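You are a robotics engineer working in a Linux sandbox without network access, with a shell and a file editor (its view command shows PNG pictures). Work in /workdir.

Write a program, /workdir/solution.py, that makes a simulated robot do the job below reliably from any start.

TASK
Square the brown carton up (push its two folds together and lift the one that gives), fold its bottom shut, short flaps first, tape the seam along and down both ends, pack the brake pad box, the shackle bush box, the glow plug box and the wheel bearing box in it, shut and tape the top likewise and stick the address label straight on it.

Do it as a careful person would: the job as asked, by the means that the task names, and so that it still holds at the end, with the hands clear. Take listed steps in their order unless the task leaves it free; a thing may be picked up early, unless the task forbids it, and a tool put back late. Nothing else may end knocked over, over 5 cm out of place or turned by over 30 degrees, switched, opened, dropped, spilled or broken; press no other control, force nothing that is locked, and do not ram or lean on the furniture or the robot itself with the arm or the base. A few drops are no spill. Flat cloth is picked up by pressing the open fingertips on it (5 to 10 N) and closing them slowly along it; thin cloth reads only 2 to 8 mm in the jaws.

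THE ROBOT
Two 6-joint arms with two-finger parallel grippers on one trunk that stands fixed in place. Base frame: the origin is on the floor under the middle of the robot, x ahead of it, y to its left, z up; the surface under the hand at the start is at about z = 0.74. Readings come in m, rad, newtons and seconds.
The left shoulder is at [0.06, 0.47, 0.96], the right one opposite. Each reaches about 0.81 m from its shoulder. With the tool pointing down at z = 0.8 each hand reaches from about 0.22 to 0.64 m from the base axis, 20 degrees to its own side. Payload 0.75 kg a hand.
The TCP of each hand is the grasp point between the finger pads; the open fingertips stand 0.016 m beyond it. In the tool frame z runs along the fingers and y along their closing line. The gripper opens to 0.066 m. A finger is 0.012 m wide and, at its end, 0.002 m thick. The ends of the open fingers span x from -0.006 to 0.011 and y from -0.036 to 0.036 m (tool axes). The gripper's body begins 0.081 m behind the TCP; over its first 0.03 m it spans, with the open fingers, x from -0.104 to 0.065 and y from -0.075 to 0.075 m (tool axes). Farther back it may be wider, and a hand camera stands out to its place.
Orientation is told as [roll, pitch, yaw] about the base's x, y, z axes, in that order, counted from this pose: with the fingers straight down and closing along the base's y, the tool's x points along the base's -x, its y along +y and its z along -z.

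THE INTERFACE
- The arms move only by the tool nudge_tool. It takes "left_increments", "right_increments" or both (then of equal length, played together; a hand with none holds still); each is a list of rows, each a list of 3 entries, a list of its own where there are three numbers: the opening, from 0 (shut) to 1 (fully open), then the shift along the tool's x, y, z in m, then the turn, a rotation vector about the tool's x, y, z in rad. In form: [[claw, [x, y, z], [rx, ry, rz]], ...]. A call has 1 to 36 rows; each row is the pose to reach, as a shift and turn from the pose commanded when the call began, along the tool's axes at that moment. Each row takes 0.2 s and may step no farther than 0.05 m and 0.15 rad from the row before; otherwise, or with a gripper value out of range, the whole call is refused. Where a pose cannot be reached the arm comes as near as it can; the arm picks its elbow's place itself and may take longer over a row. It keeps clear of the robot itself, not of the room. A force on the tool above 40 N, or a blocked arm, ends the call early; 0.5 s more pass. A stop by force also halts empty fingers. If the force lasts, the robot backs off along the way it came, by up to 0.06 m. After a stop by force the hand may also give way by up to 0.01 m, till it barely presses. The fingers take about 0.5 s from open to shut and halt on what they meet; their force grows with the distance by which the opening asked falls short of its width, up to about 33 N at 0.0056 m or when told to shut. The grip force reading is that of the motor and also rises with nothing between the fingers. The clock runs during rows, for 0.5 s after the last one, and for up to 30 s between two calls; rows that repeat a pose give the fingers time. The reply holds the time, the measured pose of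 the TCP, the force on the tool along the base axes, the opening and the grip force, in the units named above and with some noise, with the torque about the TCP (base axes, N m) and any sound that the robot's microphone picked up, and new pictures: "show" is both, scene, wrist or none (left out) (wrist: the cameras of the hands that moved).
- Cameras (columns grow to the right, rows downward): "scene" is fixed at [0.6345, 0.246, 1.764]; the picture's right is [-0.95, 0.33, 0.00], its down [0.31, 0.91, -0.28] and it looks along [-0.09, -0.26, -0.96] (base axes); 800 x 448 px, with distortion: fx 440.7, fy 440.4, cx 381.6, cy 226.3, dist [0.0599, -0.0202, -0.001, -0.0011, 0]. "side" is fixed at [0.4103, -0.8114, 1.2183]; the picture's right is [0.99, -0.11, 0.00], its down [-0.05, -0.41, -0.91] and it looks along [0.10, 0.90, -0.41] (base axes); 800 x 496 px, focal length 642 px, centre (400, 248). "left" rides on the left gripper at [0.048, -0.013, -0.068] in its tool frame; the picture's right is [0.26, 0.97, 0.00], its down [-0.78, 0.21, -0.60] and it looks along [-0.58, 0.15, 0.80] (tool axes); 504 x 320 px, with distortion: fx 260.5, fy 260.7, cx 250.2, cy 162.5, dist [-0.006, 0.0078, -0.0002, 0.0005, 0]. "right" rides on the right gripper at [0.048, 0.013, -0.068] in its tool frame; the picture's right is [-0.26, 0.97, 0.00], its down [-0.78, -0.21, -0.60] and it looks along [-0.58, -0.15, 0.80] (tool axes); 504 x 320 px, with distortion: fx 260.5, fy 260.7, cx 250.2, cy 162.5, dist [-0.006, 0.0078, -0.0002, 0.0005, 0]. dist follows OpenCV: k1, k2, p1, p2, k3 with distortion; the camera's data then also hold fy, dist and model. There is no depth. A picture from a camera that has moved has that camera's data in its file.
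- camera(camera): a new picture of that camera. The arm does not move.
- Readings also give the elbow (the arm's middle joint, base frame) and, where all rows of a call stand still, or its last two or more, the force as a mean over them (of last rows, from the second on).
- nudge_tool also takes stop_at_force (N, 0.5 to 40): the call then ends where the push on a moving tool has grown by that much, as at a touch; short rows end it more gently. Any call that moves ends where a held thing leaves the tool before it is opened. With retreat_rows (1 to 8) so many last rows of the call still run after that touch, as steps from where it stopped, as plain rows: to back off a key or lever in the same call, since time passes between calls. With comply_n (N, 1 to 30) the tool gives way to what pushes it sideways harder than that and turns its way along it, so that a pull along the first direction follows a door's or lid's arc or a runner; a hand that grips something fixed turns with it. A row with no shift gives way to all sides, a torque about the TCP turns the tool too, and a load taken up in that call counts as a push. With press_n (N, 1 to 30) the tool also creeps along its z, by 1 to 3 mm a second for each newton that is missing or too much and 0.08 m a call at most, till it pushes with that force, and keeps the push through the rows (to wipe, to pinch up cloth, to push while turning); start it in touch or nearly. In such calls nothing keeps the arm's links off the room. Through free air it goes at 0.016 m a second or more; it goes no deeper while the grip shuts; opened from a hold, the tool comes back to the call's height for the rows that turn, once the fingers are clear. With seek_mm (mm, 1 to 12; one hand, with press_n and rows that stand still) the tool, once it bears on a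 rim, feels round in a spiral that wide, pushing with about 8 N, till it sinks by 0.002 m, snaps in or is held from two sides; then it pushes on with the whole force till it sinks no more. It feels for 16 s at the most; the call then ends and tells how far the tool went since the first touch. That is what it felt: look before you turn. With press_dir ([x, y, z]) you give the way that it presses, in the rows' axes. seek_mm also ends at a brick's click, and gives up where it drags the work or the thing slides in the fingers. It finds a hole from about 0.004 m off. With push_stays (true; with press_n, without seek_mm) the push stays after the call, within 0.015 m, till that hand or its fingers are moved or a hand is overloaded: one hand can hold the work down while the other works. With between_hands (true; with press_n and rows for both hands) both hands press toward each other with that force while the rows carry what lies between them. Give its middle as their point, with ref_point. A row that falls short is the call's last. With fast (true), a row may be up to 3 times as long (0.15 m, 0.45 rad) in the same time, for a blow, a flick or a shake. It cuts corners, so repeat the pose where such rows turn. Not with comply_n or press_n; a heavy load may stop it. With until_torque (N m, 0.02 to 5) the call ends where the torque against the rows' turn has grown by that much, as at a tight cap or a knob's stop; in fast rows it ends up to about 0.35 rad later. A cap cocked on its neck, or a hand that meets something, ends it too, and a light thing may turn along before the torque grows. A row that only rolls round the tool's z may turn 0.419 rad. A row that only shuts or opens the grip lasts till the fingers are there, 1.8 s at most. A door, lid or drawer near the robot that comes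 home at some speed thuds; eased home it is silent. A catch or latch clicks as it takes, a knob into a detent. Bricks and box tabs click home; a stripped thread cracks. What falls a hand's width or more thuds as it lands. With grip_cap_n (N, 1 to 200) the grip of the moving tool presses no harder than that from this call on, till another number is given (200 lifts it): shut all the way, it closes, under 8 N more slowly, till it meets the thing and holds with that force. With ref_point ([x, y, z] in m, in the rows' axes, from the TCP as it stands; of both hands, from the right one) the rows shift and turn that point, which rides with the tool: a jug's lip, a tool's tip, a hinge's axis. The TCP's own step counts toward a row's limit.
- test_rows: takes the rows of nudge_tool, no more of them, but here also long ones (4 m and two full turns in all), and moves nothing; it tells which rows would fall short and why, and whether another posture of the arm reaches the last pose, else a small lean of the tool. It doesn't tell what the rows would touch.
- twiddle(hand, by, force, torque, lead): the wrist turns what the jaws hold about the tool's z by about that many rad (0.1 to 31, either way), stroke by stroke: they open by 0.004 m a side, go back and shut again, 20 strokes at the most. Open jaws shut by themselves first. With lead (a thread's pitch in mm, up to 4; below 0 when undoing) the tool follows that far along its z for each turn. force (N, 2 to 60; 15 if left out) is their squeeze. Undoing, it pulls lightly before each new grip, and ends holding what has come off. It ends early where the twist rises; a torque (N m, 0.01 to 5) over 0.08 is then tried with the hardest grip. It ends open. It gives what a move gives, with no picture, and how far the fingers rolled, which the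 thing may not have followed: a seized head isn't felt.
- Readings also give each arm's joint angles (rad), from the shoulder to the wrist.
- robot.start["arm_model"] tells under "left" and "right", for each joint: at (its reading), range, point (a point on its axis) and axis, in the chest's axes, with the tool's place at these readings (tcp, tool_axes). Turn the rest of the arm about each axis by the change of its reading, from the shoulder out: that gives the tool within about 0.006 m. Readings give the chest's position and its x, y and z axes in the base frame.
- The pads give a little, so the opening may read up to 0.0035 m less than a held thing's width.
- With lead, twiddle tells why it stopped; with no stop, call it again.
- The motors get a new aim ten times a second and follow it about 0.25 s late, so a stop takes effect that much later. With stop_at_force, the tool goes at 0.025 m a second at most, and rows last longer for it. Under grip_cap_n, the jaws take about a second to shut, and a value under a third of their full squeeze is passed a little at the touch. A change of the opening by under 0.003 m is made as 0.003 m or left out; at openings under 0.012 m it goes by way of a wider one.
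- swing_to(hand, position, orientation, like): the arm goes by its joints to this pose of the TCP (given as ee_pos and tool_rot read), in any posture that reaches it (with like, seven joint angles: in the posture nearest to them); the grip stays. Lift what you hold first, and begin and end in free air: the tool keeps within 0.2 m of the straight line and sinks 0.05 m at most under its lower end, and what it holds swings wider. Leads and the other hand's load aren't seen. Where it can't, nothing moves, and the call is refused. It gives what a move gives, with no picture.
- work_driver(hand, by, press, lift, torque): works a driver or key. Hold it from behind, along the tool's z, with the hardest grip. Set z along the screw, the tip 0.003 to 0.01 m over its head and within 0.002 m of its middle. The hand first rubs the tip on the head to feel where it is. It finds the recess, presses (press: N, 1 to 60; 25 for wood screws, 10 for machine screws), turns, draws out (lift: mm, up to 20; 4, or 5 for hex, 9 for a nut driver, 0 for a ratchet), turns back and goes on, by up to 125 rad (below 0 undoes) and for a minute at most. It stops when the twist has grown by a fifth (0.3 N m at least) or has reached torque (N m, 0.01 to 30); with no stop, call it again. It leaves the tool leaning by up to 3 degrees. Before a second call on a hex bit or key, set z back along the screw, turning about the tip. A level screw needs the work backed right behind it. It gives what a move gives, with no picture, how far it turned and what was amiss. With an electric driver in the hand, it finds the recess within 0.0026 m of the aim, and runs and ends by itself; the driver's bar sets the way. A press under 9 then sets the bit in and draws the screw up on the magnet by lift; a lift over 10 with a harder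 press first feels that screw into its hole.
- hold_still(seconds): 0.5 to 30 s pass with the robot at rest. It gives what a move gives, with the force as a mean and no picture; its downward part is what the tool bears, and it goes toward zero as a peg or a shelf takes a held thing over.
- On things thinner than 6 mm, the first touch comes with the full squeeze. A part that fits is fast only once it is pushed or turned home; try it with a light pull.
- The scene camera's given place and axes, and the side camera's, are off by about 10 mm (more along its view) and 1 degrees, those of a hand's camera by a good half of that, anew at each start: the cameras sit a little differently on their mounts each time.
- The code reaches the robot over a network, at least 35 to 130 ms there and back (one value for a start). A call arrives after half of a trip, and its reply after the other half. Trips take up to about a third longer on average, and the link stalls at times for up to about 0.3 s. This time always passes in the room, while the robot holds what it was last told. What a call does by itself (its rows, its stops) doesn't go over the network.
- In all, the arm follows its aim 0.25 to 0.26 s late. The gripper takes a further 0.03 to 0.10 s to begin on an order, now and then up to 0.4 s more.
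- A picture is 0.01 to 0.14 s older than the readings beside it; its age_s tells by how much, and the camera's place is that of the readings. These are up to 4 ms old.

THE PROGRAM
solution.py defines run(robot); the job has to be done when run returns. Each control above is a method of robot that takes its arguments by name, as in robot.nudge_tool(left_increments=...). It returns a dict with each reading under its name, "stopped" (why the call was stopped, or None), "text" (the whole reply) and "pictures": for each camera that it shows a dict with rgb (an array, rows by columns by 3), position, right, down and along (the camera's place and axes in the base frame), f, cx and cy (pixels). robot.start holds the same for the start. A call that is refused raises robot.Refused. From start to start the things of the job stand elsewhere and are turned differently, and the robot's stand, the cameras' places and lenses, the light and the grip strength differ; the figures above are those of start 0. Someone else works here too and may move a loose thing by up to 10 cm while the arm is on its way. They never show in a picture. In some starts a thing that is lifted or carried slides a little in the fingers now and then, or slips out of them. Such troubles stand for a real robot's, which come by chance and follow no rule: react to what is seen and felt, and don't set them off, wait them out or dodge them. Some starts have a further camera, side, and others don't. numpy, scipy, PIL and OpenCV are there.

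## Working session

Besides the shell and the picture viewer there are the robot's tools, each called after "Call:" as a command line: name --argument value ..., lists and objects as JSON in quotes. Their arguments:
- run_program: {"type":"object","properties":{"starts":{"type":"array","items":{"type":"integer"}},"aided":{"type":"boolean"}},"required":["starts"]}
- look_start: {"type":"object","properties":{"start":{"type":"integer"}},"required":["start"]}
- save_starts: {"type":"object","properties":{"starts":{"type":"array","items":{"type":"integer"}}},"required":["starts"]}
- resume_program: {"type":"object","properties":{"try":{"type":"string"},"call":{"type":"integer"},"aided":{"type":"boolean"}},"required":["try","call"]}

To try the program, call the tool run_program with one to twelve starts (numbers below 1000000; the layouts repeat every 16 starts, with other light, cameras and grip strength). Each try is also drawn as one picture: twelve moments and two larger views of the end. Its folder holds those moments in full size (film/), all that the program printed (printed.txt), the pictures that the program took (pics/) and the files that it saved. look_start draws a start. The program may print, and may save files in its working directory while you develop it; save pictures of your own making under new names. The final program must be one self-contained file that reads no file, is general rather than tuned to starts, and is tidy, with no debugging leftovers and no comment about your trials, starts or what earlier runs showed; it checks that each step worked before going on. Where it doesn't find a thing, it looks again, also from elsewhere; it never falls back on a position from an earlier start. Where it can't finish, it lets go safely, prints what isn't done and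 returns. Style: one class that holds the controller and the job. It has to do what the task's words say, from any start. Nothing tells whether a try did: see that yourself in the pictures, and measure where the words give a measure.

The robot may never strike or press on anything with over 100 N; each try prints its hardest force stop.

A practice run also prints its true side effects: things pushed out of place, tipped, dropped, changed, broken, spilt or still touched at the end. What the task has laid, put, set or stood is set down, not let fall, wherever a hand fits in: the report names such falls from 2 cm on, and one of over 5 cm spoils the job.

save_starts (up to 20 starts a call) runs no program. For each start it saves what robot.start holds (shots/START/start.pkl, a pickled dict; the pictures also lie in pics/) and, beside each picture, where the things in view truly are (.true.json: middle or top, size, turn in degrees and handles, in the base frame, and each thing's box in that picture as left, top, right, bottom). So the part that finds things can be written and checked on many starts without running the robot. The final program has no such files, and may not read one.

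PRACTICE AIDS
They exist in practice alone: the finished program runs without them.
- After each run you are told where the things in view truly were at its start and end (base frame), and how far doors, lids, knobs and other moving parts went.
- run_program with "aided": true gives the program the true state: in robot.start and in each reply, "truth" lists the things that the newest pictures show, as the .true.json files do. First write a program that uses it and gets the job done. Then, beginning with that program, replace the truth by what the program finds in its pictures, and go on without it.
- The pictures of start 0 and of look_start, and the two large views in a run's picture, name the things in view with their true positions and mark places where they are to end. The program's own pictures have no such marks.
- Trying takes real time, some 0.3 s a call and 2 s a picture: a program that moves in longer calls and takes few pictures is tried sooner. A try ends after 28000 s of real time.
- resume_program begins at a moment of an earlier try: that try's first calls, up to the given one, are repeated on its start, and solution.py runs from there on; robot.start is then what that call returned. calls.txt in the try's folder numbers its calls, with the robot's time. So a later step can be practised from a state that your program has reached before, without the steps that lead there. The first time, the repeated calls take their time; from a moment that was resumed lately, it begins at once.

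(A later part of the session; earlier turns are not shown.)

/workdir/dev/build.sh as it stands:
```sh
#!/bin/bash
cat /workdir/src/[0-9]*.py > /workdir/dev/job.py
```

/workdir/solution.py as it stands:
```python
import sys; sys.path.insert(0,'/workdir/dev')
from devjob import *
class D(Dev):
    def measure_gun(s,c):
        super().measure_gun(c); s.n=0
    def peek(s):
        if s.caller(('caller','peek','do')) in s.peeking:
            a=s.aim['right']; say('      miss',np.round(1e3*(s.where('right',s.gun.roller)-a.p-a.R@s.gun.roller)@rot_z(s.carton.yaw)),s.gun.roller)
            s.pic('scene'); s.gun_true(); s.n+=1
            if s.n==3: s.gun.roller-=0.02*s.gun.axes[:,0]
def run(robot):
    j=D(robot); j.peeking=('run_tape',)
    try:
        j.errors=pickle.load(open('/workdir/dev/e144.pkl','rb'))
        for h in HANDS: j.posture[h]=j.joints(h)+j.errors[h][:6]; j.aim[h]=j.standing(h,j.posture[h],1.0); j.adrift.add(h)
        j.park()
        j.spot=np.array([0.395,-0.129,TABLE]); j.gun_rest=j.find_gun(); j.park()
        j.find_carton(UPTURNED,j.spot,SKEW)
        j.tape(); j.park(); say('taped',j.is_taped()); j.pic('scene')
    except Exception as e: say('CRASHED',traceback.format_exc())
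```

View /tmp/a.jpg

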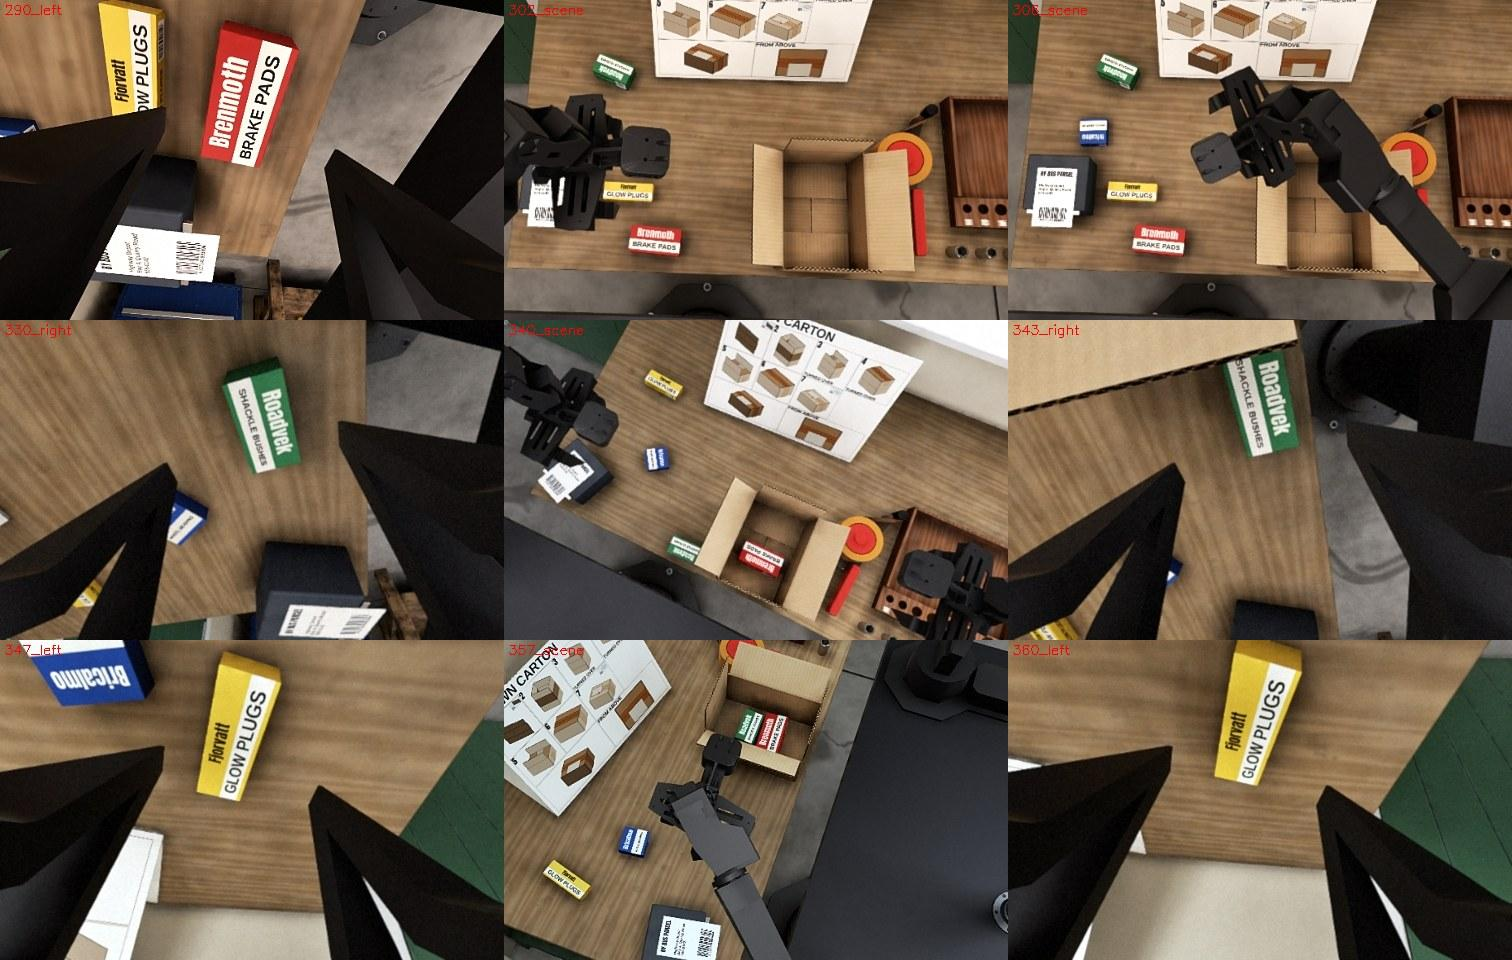

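```bash
cd /workdir && cat dev/final.sh && bash dev/final.sh && cp solution.py dev/final_v147.py && diff dev/final_v142.py solution.py; python3 -c "
import ast;ast.parse(open('solution.py').read())"; awk 'length>149' solution.py | wc -l; grep -n "peek\|pickle\|open(" solution.py | head
```

```text
#!/bin/bash
bash /workdir/dev/build.sh
python3 - <<'P'
import re,ast
s=open('/workdir/dev/job.py').read()
s=re.sub(r'(?m)^ *self\.peek\(\)\n','',s)
s=re.sub(r'\n{3,}(?=    )','\n\n',s); s=re.sub(r'\n{4,}','\n\n\n',s); s=re.sub(r'(?<=\S)\n(    # ---- )',r'\n\n\1',s)
ast.parse(s); assert 'peek' not in s
open('/workdir/solution.py','w').write(s)
names=set(re.findall(r'(?m)^\s*def (\w+)',s))|{n for l in re.findall(r'(?m)^([A-Z_, ]+) = ',s) for n in re.findall(r'\w+',l)}
print('unused',[n for n in names if len(re.findall(r'\b'+n+r'\b',s))<2],'lines',s.count('\n'),'widest',max(map(len,s.split('\n'))))
P
unused ['__init__'] lines 1864 widest 149
1448,1449c1448,1459
<         do((end, -0.012, 0, 7, -2, -0.011), (end - 0.002, 0.008, 4, 4, -2, -0.014))
<         do((end - 0.014, 0.01, 6, 2, 0, -0.011), (end - 0.022, 0, 8, 2, 10, -0.008), (end - 0.07, 0, 14, 2, 10, -0.003))
---
>         for rise in (0, 0.014, 0.028):  # the gun may have slid in the jaws, so that its roller hangs lower
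>             do((end, -0.012, 0, 7, -2, -0.011), (end - 0.002, 0.008 + rise, 4, 4, -2, -0.014))
>             do((end - 0.014 - rise / 2, 0.01 + rise, 6, 2, 0, -0.011), (end - 0.022 - rise / 2, 0, 8, 2, 10, -0.008),
>                (end - 0.05, 0, 11.5, 2, 10, -0.005))
>             aim = self.aim["right"]
>             behind, _, above = (self.where("right", self.gun.roller) - aim.p - aim.R @ self.gun.roller) @ rot_z(carton.yaw)
>             if behind < 0.016:
>                 break
>         else:
>             raise RuntimeError("the roller does not get over the far edge")
>         self.gun.roller += max(above - 0.004, 0) * self.gun.axes[:, 0]
>         do((end - 0.07, 0, 14, 2, 10, -0.003))
0
```

Call:
run_program --starts '[160,161,162,163,164,165,166,167,168,169,170,171]'

```text
start 160: the program ran to its end; ended at 1096 s after 522 calls; force stops 0; side effects: none; picture: runs/147_start160/film.png
truly, at the start (base frame, m): brown carton middle [0.443, -0.035, 0.742], turned -93.0 degrees; brake pad box middle [0.378, 0.154, 0.759], turned -174.0 degrees; brown carton inside top [0.398, -0.033, 0.818], turned -93.0 degrees; shackle bush box middle [0.668, 0.314, 0.76], turned -154.0 degrees; glow plug box middle [0.472, 0.165, 0.752], turned -85.0 degrees; wheel bearing box middle [0.551, 0.189, 0.751], turned 22.0 degrees; address label middle [0.443, 0.309, 0.815], turned -83.0 degrees; brown carton front bottom flap middle [0.354, -0.03, 0.742], turned to 0.0 degrees (shut 90.0, open 0.0); brown carton left bottom flap middle [0.36, 0.005, 0.748], turned to 0.0 degrees (shut 90.0, open 0.0); brown carton back bottom flap middle [0.347, -0.18, 0.751], turned to 0.0 degrees (shut 90.0, open 0.0); brown carton left wall middle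 [0.445, 0.0, 0.748], turned to 2.0 degrees (shut 90.0, open 0.0); brown carton back wall middle [0.435, -0.185, 0.751], turned to 178.0 degrees (shut 90.0, open 0.0); brown carton right bottom flap middle [0.349, -0.215, 0.744], turned to -0.0 degrees (shut 90.0, open 0.0); label feeder middle [0.469, 0.312, 0.777], turned -83.0 degrees; brown carton right wall middle [0.433, -0.22, 0.744], turned to 2.0 degrees (shut 90.0, open 0.0); brown carton left top flap middle [0.53, -0.004, 0.748], turned to 0.0 degrees (shut 90.0, open 0.0)
truly, at the end (base frame, m): brown carton middle [0.386, -0.207, 0.792], turned 164.0 degrees; brake pad box middle [0.379, -0.128, 0.765], turned -104.0 degrees; brown carton inside top [0.407, -0.133, 0.748], turned 164.0 degrees; shackle bush box middle [0.433, -0.142, 0.766], turned 75.0 degrees; glow plug box middle [0.406, -0.136, 0.796], turned 76.0 degrees; wheel bearing box middle [0.404, -0.135, 0.819], turned -14.0 degrees; address label middle [0.415, -0.101, 0.845], turned -107.0 degrees; brown carton back top flap middle [0.412, -0.094, 0.843], turned to 90.3 degrees (shut 90.0, open 0.0); brown carton front top flap middle [0.396, -0.17, 0.843], turned to 90.2 degrees (shut 90.0, open 0.0); seventeen millimetre socket middle [0.367, -0.479, 0.76], turned -90.0 degrees; brown carton right top flap middle [0.334, -0.11, 0.839], turned to 90.0 degrees (shut 90.0, open 0.0); brown carton back wall middle [0.423, -0.057, 0.792], turned to 92.3 degrees (shut 90.0, open 0.0); fifteen millimetre socket middle [0.367, -0.535, 0.76], turned -90.0 degrees; brown carton left top flap middle [0.475, -0.154, 0.839], turned to 90.0 degrees (shut 90.0, open 0.0); red tape gun middle [0.515, -0.386, 0.769], turned 0.0 degrees; label feeder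 middle [0.469, 0.312, 0.777], turned -83.0 degrees
truly, parts that move: brown carton front bottom flap turns from 90 (shut) to 0 (open) degrees: 0 at the start, 0 to 90.3 on the way, 90 at the end; brown carton left bottom flap turns from 90 (shut) to 0 (open) degrees: 0 at the start, 0 to 163.6 on the way, 89.7 at the end; brown carton back bottom flap turns from 90 (shut) to 0 (open) degrees: 0 at the start, -2.3 to 90.4 on the way, 90 at the end; brown carton left wall turns from 90 (shut) to 0 (open) degrees: 2 at the start, 2 to 135 on the way, 87.7 at the end; brown carton back wall turns from 90 (shut) to 0 (open) degrees: 178 at the start, 45 to 178 on the way, 92.3 at the end; brown carton right bottom flap turns from 90 (shut) to 0 (open) degrees: -0 at the start, -0 to 163.3 on the way, 89.7 at the end; brown carton right wall turns from 90 (shut) to 0 (open) degrees: 2 at the start, 2 to 135 on the way, 87.7 at the end; brown carton left top flap turns from 90 (shut) to 0 (open) degrees: 0 at the start, -1.5 to 158.6 on the way, 90 at the end
pack the shackle bush box: the jaws have not come down round the shackle bush box
The carton is packed, taped and labelled.

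start 161: the program ran to its end; ended at 1137 s after 536 calls; force stops 0; side effects: none; picture: runs/147_start161/film.png
truly, at the start (base frame, m): brake pad box middle [0.337, 0.139, 0.759], turned -90.0 degrees; brown carton inside top [0.334, -0.169, 0.818], turned -61.0 degrees; shackle bush box middle [0.633, 0.146, 0.76], turned -6.0 degrees; glow plug box middle [0.43, 0.067, 0.752], turned -54.0 degrees; wheel bearing box middle [0.556, 0.057, 0.751], turned 138.0 degrees; address label middle [0.423, 0.222, 0.815], turned -92.0 degrees; brown carton left bottom flap middle [0.281, -0.158, 0.748], turned to 0.0 degrees (shut 90.0, open 0.0); brown carton left wall middle [0.356, -0.117, 0.748], turned to 2.0 degrees (shut 90.0, open 0.0); brown carton front bottom flap middle [0.295, -0.191, 0.742], turned to 0.0 degrees (shut 90.0, open 0.0); brown carton left top flap middle [0.43, -0.076, 0.748], turned to 0.0 degrees (shut 90.0, open 0.0); brown carton front top flap middle [0.451, -0.105, 0.742], turned to 0.0 degrees (shut 90.0, open 0.0); brown carton back bottom flap middle [0.367, -0.322, 0.751], turned to 0.0 degrees (shut 90.0, open 0.0); brown carton back wall middle [0.445, -0.279, 0.751], turned to 178.0 degrees (shut 90.0, open 0.0); brown carton right bottom flap middle [0.387, -0.351, 0.744], turned to -0.0 degrees (shut 90.0, open 0.0); brown carton back top flap middle [0.523, -0.236, 0.751], turned to 0.0 degrees (shut 90.0, open 0.0); brown carton right wall middle [0.462, -0.31, 0.744], turned to 2.0 degrees (shut 90.0, open 0.0)
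truly, at the end (base frame, m): brown carton middle [0.371, -0.215, 0.792], turned 166.0 degrees; brake pad box middle [0.364, -0.133, 0.765], turned 76.0 degrees; brown carton inside top [0.39, -0.14, 0.748], turned 166.0 degrees; shackle bush box middle [0.415, -0.146, 0.766], turned -104.0 degrees; glow plug box middle [0.392, -0.139, 0.796], turned 77.0 degrees; wheel bearing box middle [0.387, -0.142, 0.819], turned 76.0 degrees; address label middle [0.397, -0.106, 0.845], turned -103.0 degrees; brown carton front top flap middle [0.38, -0.178, 0.843], turned to 90.1 degrees (shut 90.0, open 0.0); label feeder middle [0.448, 0.221, 0.777], turned -92.0 degrees; brown carton back top flap middle [0.399, -0.103, 0.843], turned to 90.3 degrees (shut 90.0, open 0.0); red tape gun middle [0.456, -0.477, 0.769], turned 3.0 degrees; brown carton left top flap middle [0.461, -0.158, 0.839], turned to 90.0 degrees (shut 90.0, open 0.0); brown carton right top flap middle [0.318, -0.123, 0.839], turned to 90.0 degrees (shut 90.0, open 0.0); brown carton back wall middle [0.408, -0.066, 0.792], turned to 90.0 degrees (shut 90.0, open 0.0); seventeen millimetre socket middle [0.317, -0.579, 0.76], turned -90.0 degrees; brown carton left wall middle [0.498, -0.167, 0.792], turned to 90.0 degrees (shut 90.0, open 0.0)
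truly, parts that move: brown carton left bottom flap turns from 90 (shut) to 0 (open) degrees: 0 at the start, 0 to 162.4 on the way, 89.7 at the end; brown carton left wall turns from 90 (shut) to 0 (open) degrees: 2 at the start, 2 to 135 on the way, 90 at the end; brown carton front bottom flap turns from 90 (shut) to 0 (open) degrees: 0 at the start, 0 to 90.4 on the way, 90 at the end; brown carton left top flap turns from 90 (shut) to 0 (open) degrees: 0 at the start, -0.9 to 156.9 on the way, 90 at the end; brown carton front top flap turns from 90 (shut) to 0 (open) degrees: 0 at the start, -101.5 to 90.3 on the way, 90.1 at the end; brown carton back bottom flap turns from 90 (shut) to 0 (open) degrees: 0 at the start, -2.2 to 90.4 on the way, 90 at the end; brown carton back wall turns from 90 (shut) to 0 (open) degrees: 178 at the start, 45 to 178 on the way, 90 at the end; brown carton right bottom flap turns from 90 (shut) to 0 (open) degrees: -0 at the start, -0 to 164.7 on the way, 89.7 at the end
pack the shackle bush box: the shackle bush box is not in the jaws
pack the shackle bush box: the shackle bush box is not where it was
The carton is packed, taped and labelled.

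start 162: the program ran to its end; ended at 1088 s after 525 calls; force stops 0; side effects: none; picture: runs/147_start162/film.png
truly, at the start (base frame, m): brown carton middle [0.391, -0.096, 0.742], turned -75.0 degrees; brake pad box middle [0.354, 0.12, 0.759], turned 17.0 degrees; brown carton inside top [0.348, -0.108, 0.818], turned -75.0 degrees; shackle bush box middle [0.574, 0.117, 0.76], turned 49.0 degrees; glow plug box middle [0.703, 0.2, 0.752], turned 140.0 degrees; wheel bearing box middle [0.458, 0.099, 0.751], turned -80.0 degrees; address label middle [0.413, 0.263, 0.815], turned -80.0 degrees; brown carton left bottom flap middle [0.3, -0.084, 0.748], turned to 0.0 degrees (shut 90.0, open 0.0); label feeder middle [0.439, 0.267, 0.777], turned -80.0 degrees; brown carton front bottom flap middle [0.305, -0.119, 0.742], turned to 0.0 degrees (shut 90.0, open 0.0); brown carton left wall middle [0.382, -0.062, 0.748], turned to 2.0 degrees (shut 90.0, open 0.0); brown carton back bottom flap middle [0.345, -0.264, 0.751], turned to 0.0 degrees (shut 90.0, open 0.0); brown carton left top flap middle [0.463, -0.039, 0.748], turned to 0.0 degrees (shut 90.0, open 0.0); brown carton back wall middle [0.43, -0.24, 0.751], turned to 178.0 degrees (shut 90.0, open 0.0); brown carton right bottom flap middle [0.358, -0.297, 0.744], turned to -0.0 degrees (shut 90.0, open 0.0); brown carton front top flap middle [0.476, -0.072, 0.742], turned to 0.0 degrees (shut 90.0, open 0.0)
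truly, at the end (base frame, m): brown carton middle [0.369, -0.217, 0.792], turned 164.0 degrees; brake pad box middle [0.364, -0.138, 0.765], turned 75.0 degrees; brown carton inside top [0.39, -0.143, 0.748], turned 164.0 degrees; shackle bush box middle [0.417, -0.151, 0.766], turned 75.0 degrees; glow plug box middle [0.389, -0.143, 0.796], turned 75.0 degrees; wheel bearing box middle [0.388, -0.146, 0.819], turned -107.0 degrees; address label middle [0.399, -0.107, 0.845], turned -106.0 degrees; brown carton front top flap middle [0.38, -0.18, 0.843], turned to 90.2 degrees (shut 90.0, open 0.0); label feeder middle [0.439, 0.267, 0.777], turned -80.0 degrees; red tape gun middle [0.466, -0.432, 0.769], turned -2.0 degrees; brown carton back top flap middle [0.4, -0.106, 0.843], turned to 90.3 degrees (shut 90.0, open 0.0); brown carton left top flap middle [0.461, -0.163, 0.839], turned to 90.0 degrees (shut 90.0, open 0.0); seventeen millimetre socket middle [0.317, -0.529, 0.76], turned -90.0 degrees; brown carton back wall middle [0.41, -0.069, 0.792], turned to 90.3 degrees (shut 90.0, open 0.0); brown carton right top flap middle [0.319, -0.123, 0.839], turned to 90.0 degrees (shut 90.0, open 0.0); fifteen millimetre socket middle [0.317, -0.585, 0.76], turned -90.0 degrees
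truly, parts that move: brown carton left bottom flap turns from 90 (shut) to 0 (open) degrees: 0 at the start, 0 to 155.5 on the way, 89.7 at the end; brown carton front bottom flap turns from 90 (shut) to 0 (open) degrees: 0 at the start, 0 to 90.3 on the way, 90 at the end; brown carton left wall turns from 90 (shut) to 0 (open) degrees: 2 at the start, 2 to 135 on the way, 89.7 at the end; brown carton back bottom flap turns from 90 (shut) to 0 (open) degrees: 0 at the start, -2.9 to 90.3 on the way, 90 at the end; brown carton left top flap turns from 90 (shut) to 0 (open) degrees: 0 at the start, -0.5 to 161.9 on the way, 90 at the end; brown carton back wall turns from 90 (shut) to 0 (open) degrees: 178 at the start, 45 to 178 on the way, 90.3 at the end; brown carton right bottom flap turns from 90 (shut) to 0 (open) degrees: -0 at the start, -0 to 161 on the way, 89.7 at the end; brown carton front top flap turns from 90 (shut) to 0 (open) degrees: 0 at the start, -104.6 to 90.4 on the way, 90.2 at the end
tape the top: a move ended early: stopped in row 12 (right hand): the held thing left the tool; the commanded pose is now the measured one
The carton is packed, taped and labelled.

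start 163: the program ran to its end; ended at 1076 s after 509 calls; force stops 0; side effects: none; picture: runs/147_start163/film.png
truly, at the start (base frame, m): brake pad box middle [0.333, 0.178, 0.759], turned -92.0 degrees; brown carton inside top [0.33, -0.045, 0.818], turned -79.0 degrees; shackle bush box middle [0.56, 0.306, 0.76], turned 6.0 degrees; glow plug box middle [0.422, 0.184, 0.752], turned -77.0 degrees; wheel bearing box middle [0.589, 0.129, 0.751], turned -116.0 degrees; address label middle [0.334, 0.323, 0.815], turned -87.0 degrees; label feeder middle [0.36, 0.324, 0.777], turned -87.0 degrees; brown carton left wall middle [0.367, -0.002, 0.748], turned to 2.0 degrees (shut 90.0, open 0.0); brown carton left bottom flap middle [0.284, -0.019, 0.748], turned to 0.0 degrees (shut 90.0, open 0.0); brown carton front bottom flap middle [0.287, -0.054, 0.742], turned to 0.0 degrees (shut 90.0, open 0.0); brown carton back wall middle [0.403, -0.184, 0.751], turned to 178.0 degrees (shut 90.0, open 0.0); brown carton left top flap middle [0.45, 0.015, 0.748], turned to 0.0 degrees (shut 90.0, open 0.0); brown carton front top flap middle [0.461, -0.019, 0.742], turned to 0.0 degrees (shut 90.0, open 0.0); brown carton back bottom flap middle [0.316, -0.201, 0.751], turned to 0.0 degrees (shut 90.0, open 0.0); brown carton back top flap middle [0.49, -0.166, 0.751], turned to 0.0 degrees (shut 90.0, open 0.0); brown carton right bottom flap middle [0.327, -0.235, 0.744], turned to -0.0 degrees (shut 90.0, open 0.0)
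truly, at the end (base frame, m): brown carton middle [0.371, -0.211, 0.792], turned 163.0 degrees; brake pad box middle [0.367, -0.133, 0.765], turned -105.0 degrees; brown carton inside top [0.394, -0.138, 0.748], turned 163.0 degrees; shackle bush box middle [0.416, -0.148, 0.766], turned 75.0 degrees; glow plug box middle [0.395, -0.137, 0.796], turned 75.0 degrees; wheel bearing box middle [0.39, -0.14, 0.819], turned -106.0 degrees; address label middle [0.4, -0.105, 0.845], turned -107.0 degrees; brown carton back top flap middle [0.401, -0.1, 0.843], turned to 90.3 degrees (shut 90.0, open 0.0); brown carton front top flap middle [0.383, -0.175, 0.843], turned to 90.2 degrees (shut 90.0, open 0.0); red tape gun middle [0.461, -0.387, 0.769], turned -2.0 degrees; seventeen millimetre socket middle [0.317, -0.479, 0.76], turned -90.0 degrees; brown carton right top flap middle [0.322, -0.114, 0.839], turned to 90.0 degrees (shut 90.0, open 0.0); brown carton back wall middle [0.412, -0.063, 0.792], turned to 91.9 degrees (shut 90.0, open 0.0); brown carton left top flap middle [0.462, -0.16, 0.839], turned to 90.0 degrees (shut 90.0, open 0.0); fifteen millimetre socket middle [0.317, -0.535, 0.76], turned -90.0 degrees; label feeder middle [0.36, 0.324, 0.777], turned -87.0 degrees
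truly, parts that move: brown carton left wall turns from 90 (shut) to 0 (open) degrees: 2 at the start, 2 to 135 on the way, 88.1 at the end; brown carton left bottom flap turns from 90 (shut) to 0 (open) degrees: 0 at the start, 0 to 160.5 on the way, 89.7 at the end; brown carton front bottom flap turns from 90 (shut) to 0 (open) degrees: 0 at the start, 0 to 90.3 on the way, 90 at the end; brown carton back wall turns from 90 (shut) to 0 (open) degrees: 178 at the start, 45 to 178 on the way, 91.9 at the end; brown carton left top flap turns from 90 (shut) to 0 (open) degrees: 0 at the start, -1.5 to 159.4 on the way, 90 at the end; brown carton front top flap turns from 90 (shut) to 0 (open) degrees: 0 at the start, -105.3 to 90.3 on the way, 90.2 at the end; brown carton back bottom flap turns from 90 (shut) to 0 (open) degrees: 0 at the start, -2.2 to 90.3 on the way, 90 at the end; brown carton back top flap turns from 90 (shut) to 0 (open) degrees: 0 at the start, -103.6 to 90.3 on the way, 90.3 at the end
The carton is packed, taped and labelled.

start 164: the program ran to its end; ended at 1208 s after 581 calls; force stops 0; side effects: none; picture: runs/147_start164/film.png
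truly, at the start (base frame, m): brown carton middle [0.402, -0.183, 0.742], turned -82.0 degrees; brake pad box middle [0.326, 0.013, 0.759], turned -175.0 degrees; brown carton inside top [0.358, -0.189, 0.818], turned -82.0 degrees; shackle bush box middle [0.609, -0.052, 0.76], turned -112.0 degrees; glow plug box middle [0.492, 0.014, 0.752], turned -80.0 degrees; wheel bearing box middle [0.518, 0.124, 0.751], turned -15.0 degrees; address label middle [0.339, 0.163, 0.815], turned -92.0 degrees; brown carton front bottom flap middle [0.314, -0.196, 0.742], turned to 0.0 degrees (shut 90.0, open 0.0); brown carton left bottom flap middle [0.313, -0.16, 0.748], turned to 0.0 degrees (shut 90.0, open 0.0); brown carton left wall middle [0.397, -0.148, 0.748], turned to 2.0 degrees (shut 90.0, open 0.0); brown carton back bottom flap middle [0.336, -0.344, 0.751], turned to 0.0 degrees (shut 90.0, open 0.0); brown carton back wall middle [0.423, -0.331, 0.751], turned to 178.0 degrees (shut 90.0, open 0.0); brown carton right bottom flap middle [0.344, -0.378, 0.744], turned to -0.0 degrees (shut 90.0, open 0.0); brown carton right wall middle [0.428, -0.366, 0.744], turned to 2.0 degrees (shut 90.0, open 0.0); brown carton left top flap middle [0.481, -0.136, 0.748], turned to 0.0 degrees (shut 90.0, open 0.0); brown carton front top flap middle [0.49, -0.171, 0.742], turned to 0.0 degrees (shut 90.0, open 0.0)
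truly, at the end (base frame, m): brown carton middle [0.372, -0.232, 0.792], turned 165.0 degrees; brake pad box middle [0.366, -0.154, 0.765], turned -105.0 degrees; brown carton inside top [0.391, -0.158, 0.748], turned 165.0 degrees; shackle bush box middle [0.416, -0.166, 0.766], turned -105.0 degrees; glow plug box middle [0.393, -0.16, 0.796], turned -105.0 degrees; wheel bearing box middle [0.391, -0.16, 0.819], turned -103.0 degrees; address label middle [0.399, -0.124, 0.845], turned -105.0 degrees; label feeder middle [0.365, 0.162, 0.777], turned -92.0 degrees; brown carton front top flap middle [0.381, -0.195, 0.843], turned to 90.2 degrees (shut 90.0, open 0.0); brown carton back top flap middle [0.402, -0.121, 0.843], turned to 90.3 degrees (shut 90.0, open 0.0); brown carton left top flap middle [0.463, -0.176, 0.839], turned to 90.0 degrees (shut 90.0, open 0.0); red tape gun middle [0.458, -0.531, 0.769], turned 2.0 degrees; brown carton right top flap middle [0.32, -0.14, 0.839], turned to 90.0 degrees (shut 90.0, open 0.0); brown carton back wall middle [0.412, -0.084, 0.792], turned to 89.4 degrees (shut 90.0, open 0.0); brown carton left wall middle [0.5, -0.186, 0.792], turned to 90.6 degrees (shut 90.0, open 0.0); brown carton right wall middle [0.284, -0.13, 0.792], turned to 90.6 degrees (shut 90.0, open 0.0)
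truly, parts that move: brown carton front bottom flap turns from 90 (shut) to 0 (open) degrees: 0 at the start, 0 to 90.3 on the way, 90 at the end; brown carton left bottom flap turns from 90 (shut) to 0 (open) degrees: 0 at the start, 0 to 160.1 on the way, 89.7 at the end; brown carton left wall turns from 90 (shut) to 0 (open) degrees: 2 at the start, 2 to 135 on the way, 90.6 at the end; brown carton back bottom flap turns from 90 (shut) to 0 (open) degrees: 0 at the start, -2.4 to 90.3 on the way, 90 at the end; brown carton back wall turns from 90 (shut) to 0 (open) degrees: 178 at the start, 45 to 178 on the way, 89.4 at the end; brown carton right bottom flap turns from 90 (shut) to 0 (open) degrees: -0 at the start, -0 to 161.3 on the way, 89.7 at the end; brown carton right wall turns from 90 (shut) to 0 (open) degrees: 2 at the start, 2 to 135 on the way, 90.6 at the end; brown carton left top flap turns from 90 (shut) to 0 (open) degrees: 0 at the start, -0.1 to 157.4 on the way, 90 at the end
square the carton up: the fold did not give
pack the brake pad box: a move ended early: stopped in row 9 (right hand): the held thing left the tool; the commanded pose is now the measured one
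pack the glow plug box: the glow plug box is not in the jaws
The carton is packed, taped and labelled.

start 165: the program ran to its end; ended at 1139 s after 529 calls; force stops 0; side effects: none; picture: runs/147_start165/film.png
truly, at the start (base frame, m): brake pad box middle [0.365, 0.124, 0.759], turned 99.0 degrees; brown carton inside top [0.339, -0.104, 0.818], turned -74.0 degrees; shackle bush box middle [0.538, 0.132, 0.76], turned -28.0 degrees; glow plug box middle [0.633, 0.225, 0.752], turned -169.0 degrees; wheel bearing box middle [0.31, 0.249, 0.751], turned -165.0 degrees; address label middle [0.43, 0.261, 0.815], turned -78.0 degrees; brown carton left bottom flap middle [0.291, -0.081, 0.748], turned to 0.0 degrees (shut 90.0, open 0.0); label feeder middle [0.455, 0.266, 0.777], turned -78.0 degrees; brown carton front bottom flap middle [0.296, -0.116, 0.742], turned to 0.0 degrees (shut 90.0, open 0.0); brown carton left wall middle [0.372, -0.058, 0.748], turned to 2.0 degrees (shut 90.0, open 0.0); brown carton back bottom flap middle [0.337, -0.26, 0.751], turned to 0.0 degrees (shut 90.0, open 0.0); brown carton left top flap middle [0.454, -0.035, 0.748], turned to 0.0 degrees (shut 90.0, open 0.0); brown carton front top flap middle [0.467, -0.068, 0.742], turned to 0.0 degrees (shut 90.0, open 0.0); brown carton back wall middle [0.422, -0.236, 0.751], turned to 178.0 degrees (shut 90.0, open 0.0); brown carton right bottom flap middle [0.35, -0.293, 0.744], turned to -0.0 degrees (shut 90.0, open 0.0); brown carton right wall middle [0.432, -0.27, 0.744], turned to 2.0 degrees (shut 90.0, open 0.0)
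truly, at the end (base frame, m): brown carton middle [0.366, -0.213, 0.792], turned 162.0 degrees; brake pad box middle [0.364, -0.133, 0.765], turned -107.0 degrees; brown carton inside top [0.39, -0.14, 0.748], turned 162.0 degrees; shackle bush box middle [0.415, -0.149, 0.766], turned 71.0 degrees; glow plug box middle [0.391, -0.141, 0.796], turned 73.0 degrees; wheel bearing box middle [0.389, -0.142, 0.819], turned 162.0 degrees; address label middle [0.397, -0.106, 0.845], turned -109.0 degrees; brown carton back top flap middle [0.399, -0.102, 0.843], turned to 90.3 degrees (shut 90.0, open 0.0); brown carton front top flap middle [0.378, -0.176, 0.843], turned to 90.2 degrees (shut 90.0, open 0.0); red tape gun middle [0.456, -0.423, 0.769], turned 10.0 degrees; brown carton right top flap middle [0.319, -0.116, 0.839], turned to 90.0 degrees (shut 90.0, open 0.0); label feeder middle [0.455, 0.266, 0.777], turned -78.0 degrees; brown carton back wall middle [0.411, -0.066, 0.792], turned to 91.4 degrees (shut 90.0, open 0.0); brown carton left top flap middle [0.458, -0.163, 0.839], turned to 90.0 degrees (shut 90.0, open 0.0); seventeen millimetre socket middle [0.317, -0.529, 0.76], turned -90.0 degrees; fifteen millimetre socket middle [0.317, -0.585, 0.76], turned -90.0 degrees
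truly, parts that move: brown carton left bottom flap turns from 90 (shut) to 0 (open) degrees: 0 at the start, 0 to 159.1 on the way, 89.7 at the end; brown carton front bottom flap turns from 90 (shut) to 0 (open) degrees: 0 at the start, 0 to 90.4 on the way, 90 at the end; brown carton left wall turns from 90 (shut) to 0 (open) degrees: 2 at the start, 2 to 135 on the way, 88.6 at the end; brown carton back bottom flap turns from 90 (shut) to 0 (open) degrees: 0 at the start, -2.7 to 90.4 on the way, 90 at the end; brown carton left top flap turns from 90 (shut) to 0 (open) degrees: 0 at the start, -1.5 to 161.9 on the way, 90 at the end; brown carton front top flap turns from 90 (shut) to 0 (open) degrees: 0 at the start, -106.5 to 90.3 on the way, 90.2 at the end; brown carton back wall turns from 90 (shut) to 0 (open) degrees: 178 at the start, 45 to 178 on the way, 91.4 at the end; brown carton right bottom flap turns from 90 (shut) to 0 (open) degrees: -0 at the start, -0 to 163.6 on the way, 89.7 at the end
pack the brake pad box: a move ended early: stopped in row 7 (right hand): the held thing left the tool; the commanded pose is now the measured one
The carton is packed, taped and labelled.

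start 166: the program ran to its end; ended at 1109 s after 524 calls; force stops 0; side effects: none; picture: runs/147_start166/film.png
truly, at the start (base frame, m): brown carton middle [0.344, -0.082, 0.742], turned -79.0 degrees; brake pad box middle [0.355, 0.109, 0.759], turned -88.0 degrees; brown carton inside top [0.3, -0.09, 0.818], turned -79.0 degrees; shackle bush box middle [0.519, 0.257, 0.76], turned 124.0 degrees; glow plug box middle [0.548, 0.129, 0.752], turned 42.0 degrees; wheel bearing box middle [0.438, 0.112, 0.751], turned -83.0 degrees; address label middle [0.335, 0.249, 0.815], turned -62.0 degrees; label feeder middle [0.358, 0.261, 0.777], turned -62.0 degrees; brown carton left bottom flap middle [0.254, -0.063, 0.748], turned to 0.0 degrees (shut 90.0, open 0.0); brown carton left wall middle [0.337, -0.047, 0.748], turned to 2.0 degrees (shut 90.0, open 0.0); brown carton front bottom flap middle [0.256, -0.099, 0.742], turned to 0.0 degrees (shut 90.0, open 0.0); brown carton left top flap middle [0.42, -0.031, 0.748], turned to 0.0 degrees (shut 90.0, open 0.0); brown carton back bottom flap middle [0.285, -0.246, 0.751], turned to 0.0 degrees (shut 90.0, open 0.0); brown carton front top flap middle [0.431, -0.065, 0.742], turned to 0.0 degrees (shut 90.0, open 0.0); brown carton back wall middle [0.372, -0.229, 0.751], turned to 178.0 degrees (shut 90.0, open 0.0); brown carton right bottom flap middle [0.296, -0.279, 0.744], turned to -0.0 degrees (shut 90.0, open 0.0)
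truly, at the end (base frame, m): brown carton middle [0.368, -0.213, 0.792], turned 165.0 degrees; brake pad box middle [0.361, -0.139, 0.765], turned -105.0 degrees; brown carton inside top [0.389, -0.139, 0.748], turned 165.0 degrees; shackle bush box middle [0.414, -0.15, 0.766], turned -105.0 degrees; glow plug box middle [0.388, -0.142, 0.796], turned 75.0 degrees; wheel bearing box middle [0.389, -0.139, 0.819], turned -15.0 degrees; address label middle [0.396, -0.106, 0.845], turned -105.0 degrees; red tape gun middle [0.407, -0.438, 0.769], turned -5.0 degrees; label feeder middle [0.358, 0.261, 0.777], turned -62.0 degrees; brown carton front top flap middle [0.379, -0.176, 0.843], turned to 90.1 degrees (shut 90.0, open 0.0); brown carton back top flap middle [0.399, -0.101, 0.843], turned to 90.3 degrees (shut 90.0, open 0.0); brown carton right top flap middle [0.318, -0.119, 0.839], turned to 90.0 degrees (shut 90.0, open 0.0); brown carton back wall middle [0.409, -0.064, 0.792], turned to 90.3 degrees (shut 90.0, open 0.0); brown carton left top flap middle [0.46, -0.158, 0.839], turned to 90.0 degrees (shut 90.0, open 0.0); seventeen millimetre socket middle [0.267, -0.529, 0.76], turned -90.0 degrees; brown carton right wall middle [0.281, -0.109, 0.792], turned to 89.7 degrees (shut 90.0, open 0.0)
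truly, parts that move: brown carton left bottom flap turns from 90 (shut) to 0 (open) degrees: 0 at the start, 0 to 157.5 on the way, 89.7 at the end; brown carton left wall turns from 90 (shut) to 0 (open) degrees: 2 at the start, 2 to 135 on the way, 89.7 at the end; brown carton front bottom flap turns from 90 (shut) to 0 (open) degrees: 0 at the start, 0 to 90.4 on the way, 90 at the end; brown carton left top flap turns from 90 (shut) to 0 (open) degrees: 0 at the start, 0 to 158.2 on the way, 90 at the end; brown carton back bottom flap turns from 90 (shut) to 0 (open) degrees: 0 at the start, -2.4 to 90.4 on the way, 90 at the end; brown carton front top flap turns from 90 (shut) to 0 (open) degrees: 0 at the start, -102.7 to 90.3 on the way, 90.1 at the end; brown carton back wall turns from 90 (shut) to 0 (open) degrees: 178 at the start, 45 to 178 on the way, 90.3 at the end; brown carton right bottom flap turns from 90 (shut) to 0 (open) degrees: -0 at the start, -0 to 163 on the way, 89.7 at the end
pack the wheel bearing box: the wheel bearing box is not in the jaws
The carton is packed, taped and labelled.

start 167: the program ran to its end; ended at 1132 s after 509 calls; force stops 0; side effects: none; picture: runs/147_start167/film.png
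truly, at the start (base frame, m): brown carton middle [0.496, -0.006, 0.742], turned -101.0 degrees; brake pad box middle [0.371, 0.172, 0.759], turned -77.0 degrees; brown carton inside top [0.453, 0.002, 0.818], turned -101.0 degrees; shackle bush box middle [0.588, 0.324, 0.76], turned -97.0 degrees; glow plug box middle [0.359, 0.32, 0.752], turned 81.0 degrees; wheel bearing box middle [0.529, 0.172, 0.751], turned -86.0 degrees; address label middle [0.44, 0.314, 0.815], turned -88.0 degrees; label feeder middle [0.466, 0.315, 0.777], turned -88.0 degrees; brown carton back bottom flap middle [0.381, -0.137, 0.751], turned to 0.0 degrees (shut 90.0, open 0.0); brown carton front bottom flap middle [0.409, 0.01, 0.742], turned to 0.0 degrees (shut 90.0, open 0.0); brown carton left bottom flap middle [0.419, 0.044, 0.748], turned to 0.0 degrees (shut 90.0, open 0.0); brown carton right bottom flap middle [0.379, -0.172, 0.744], turned to -0.0 degrees (shut 90.0, open 0.0); brown carton back wall middle [0.469, -0.154, 0.751], turned to 178.0 degrees (shut 90.0, open 0.0); brown carton left wall middle [0.503, 0.028, 0.748], turned to 2.0 degrees (shut 90.0, open 0.0); brown carton back top flap middle [0.556, -0.17, 0.751], turned to 0.0 degrees (shut 90.0, open 0.0); brown carton left top flap middle [0.586, 0.013, 0.748], turned to 0.0 degrees (shut 90.0, open 0.0)
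truly, at the end (base frame, m): brown carton middle [0.389, -0.214, 0.792], turned 165.0 degrees; brake pad box middle [0.381, -0.136, 0.765], turned 76.0 degrees; brown carton inside top [0.409, -0.14, 0.748], turned 165.0 degrees; shackle bush box middle [0.434, -0.146, 0.766], turned -104.0 degrees; glow plug box middle [0.408, -0.142, 0.796], turned -104.0 degrees; wheel bearing box middle [0.404, -0.143, 0.819], turned -14.0 degrees; address label middle [0.416, -0.104, 0.845], turned -105.0 degrees; brown carton front top flap middle [0.399, -0.177, 0.843], turned to 90.2 degrees (shut 90.0, open 0.0); brown carton back top flap middle [0.416, -0.102, 0.843], turned to 90.3 degrees (shut 90.0, open 0.0); seventeen millimetre socket middle [0.367, -0.479, 0.76], turned -90.0 degrees; brown carton right top flap middle [0.336, -0.12, 0.839], turned to 90.0 degrees (shut 90.0, open 0.0); red tape gun middle [0.504, -0.386, 0.769], turned 0.0 degrees; fifteen millimetre socket middle [0.367, -0.535, 0.76], turned -90.0 degrees; brown carton left top flap middle [0.478, -0.159, 0.839], turned to 90.0 degrees (shut 90.0, open 0.0); brown carton back wall middle [0.426, -0.065, 0.792], turned to 91.1 degrees (shut 90.0, open 0.0); label feeder middle [0.466, 0.315, 0.777], turned -88.0 degrees
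truly, parts that move: brown carton back bottom flap turns from 90 (shut) to 0 (open) degrees: 0 at the start, -2.4 to 90.3 on the way, 90 at the end; brown carton front bottom flap turns from 90 (shut) to 0 (open) degrees: 0 at the start, 0 to 90.3 on the way, 90 at the end; brown carton left bottom flap turns from 90 (shut) to 0 (open) degrees: 0 at the start, 0 to 159.1 on the way, 89.7 at the end; brown carton right bottom flap turns from 90 (shut) to 0 (open) degrees: -0 at the start, -0 to 162.8 on the way, 89.7 at the end; brown carton back wall turns from 90 (shut) to 0 (open) degrees: 178 at the start, 45 to 178 on the way, 91.1 at the end; brown carton left wall turns from 90 (shut) to 0 (open) degrees: 2 at the start, 2 to 135 on the way, 88.9 at the end; brown carton back top flap turns from 90 (shut) to 0 (open) degrees: 0 at the start, -103 to 90.3 on the way, 90.3 at the end; brown carton left top flap turns from 90 (shut) to 0 (open) degrees: 0 at the start, 0 to 156.5 on the way, 90 at the end
The carton is packed, taped and labelled.

start 168: the program ran to its end; ended at 1172 s after 549 calls; force stops 0; side effects: none; picture: runs/147_start168/film.png
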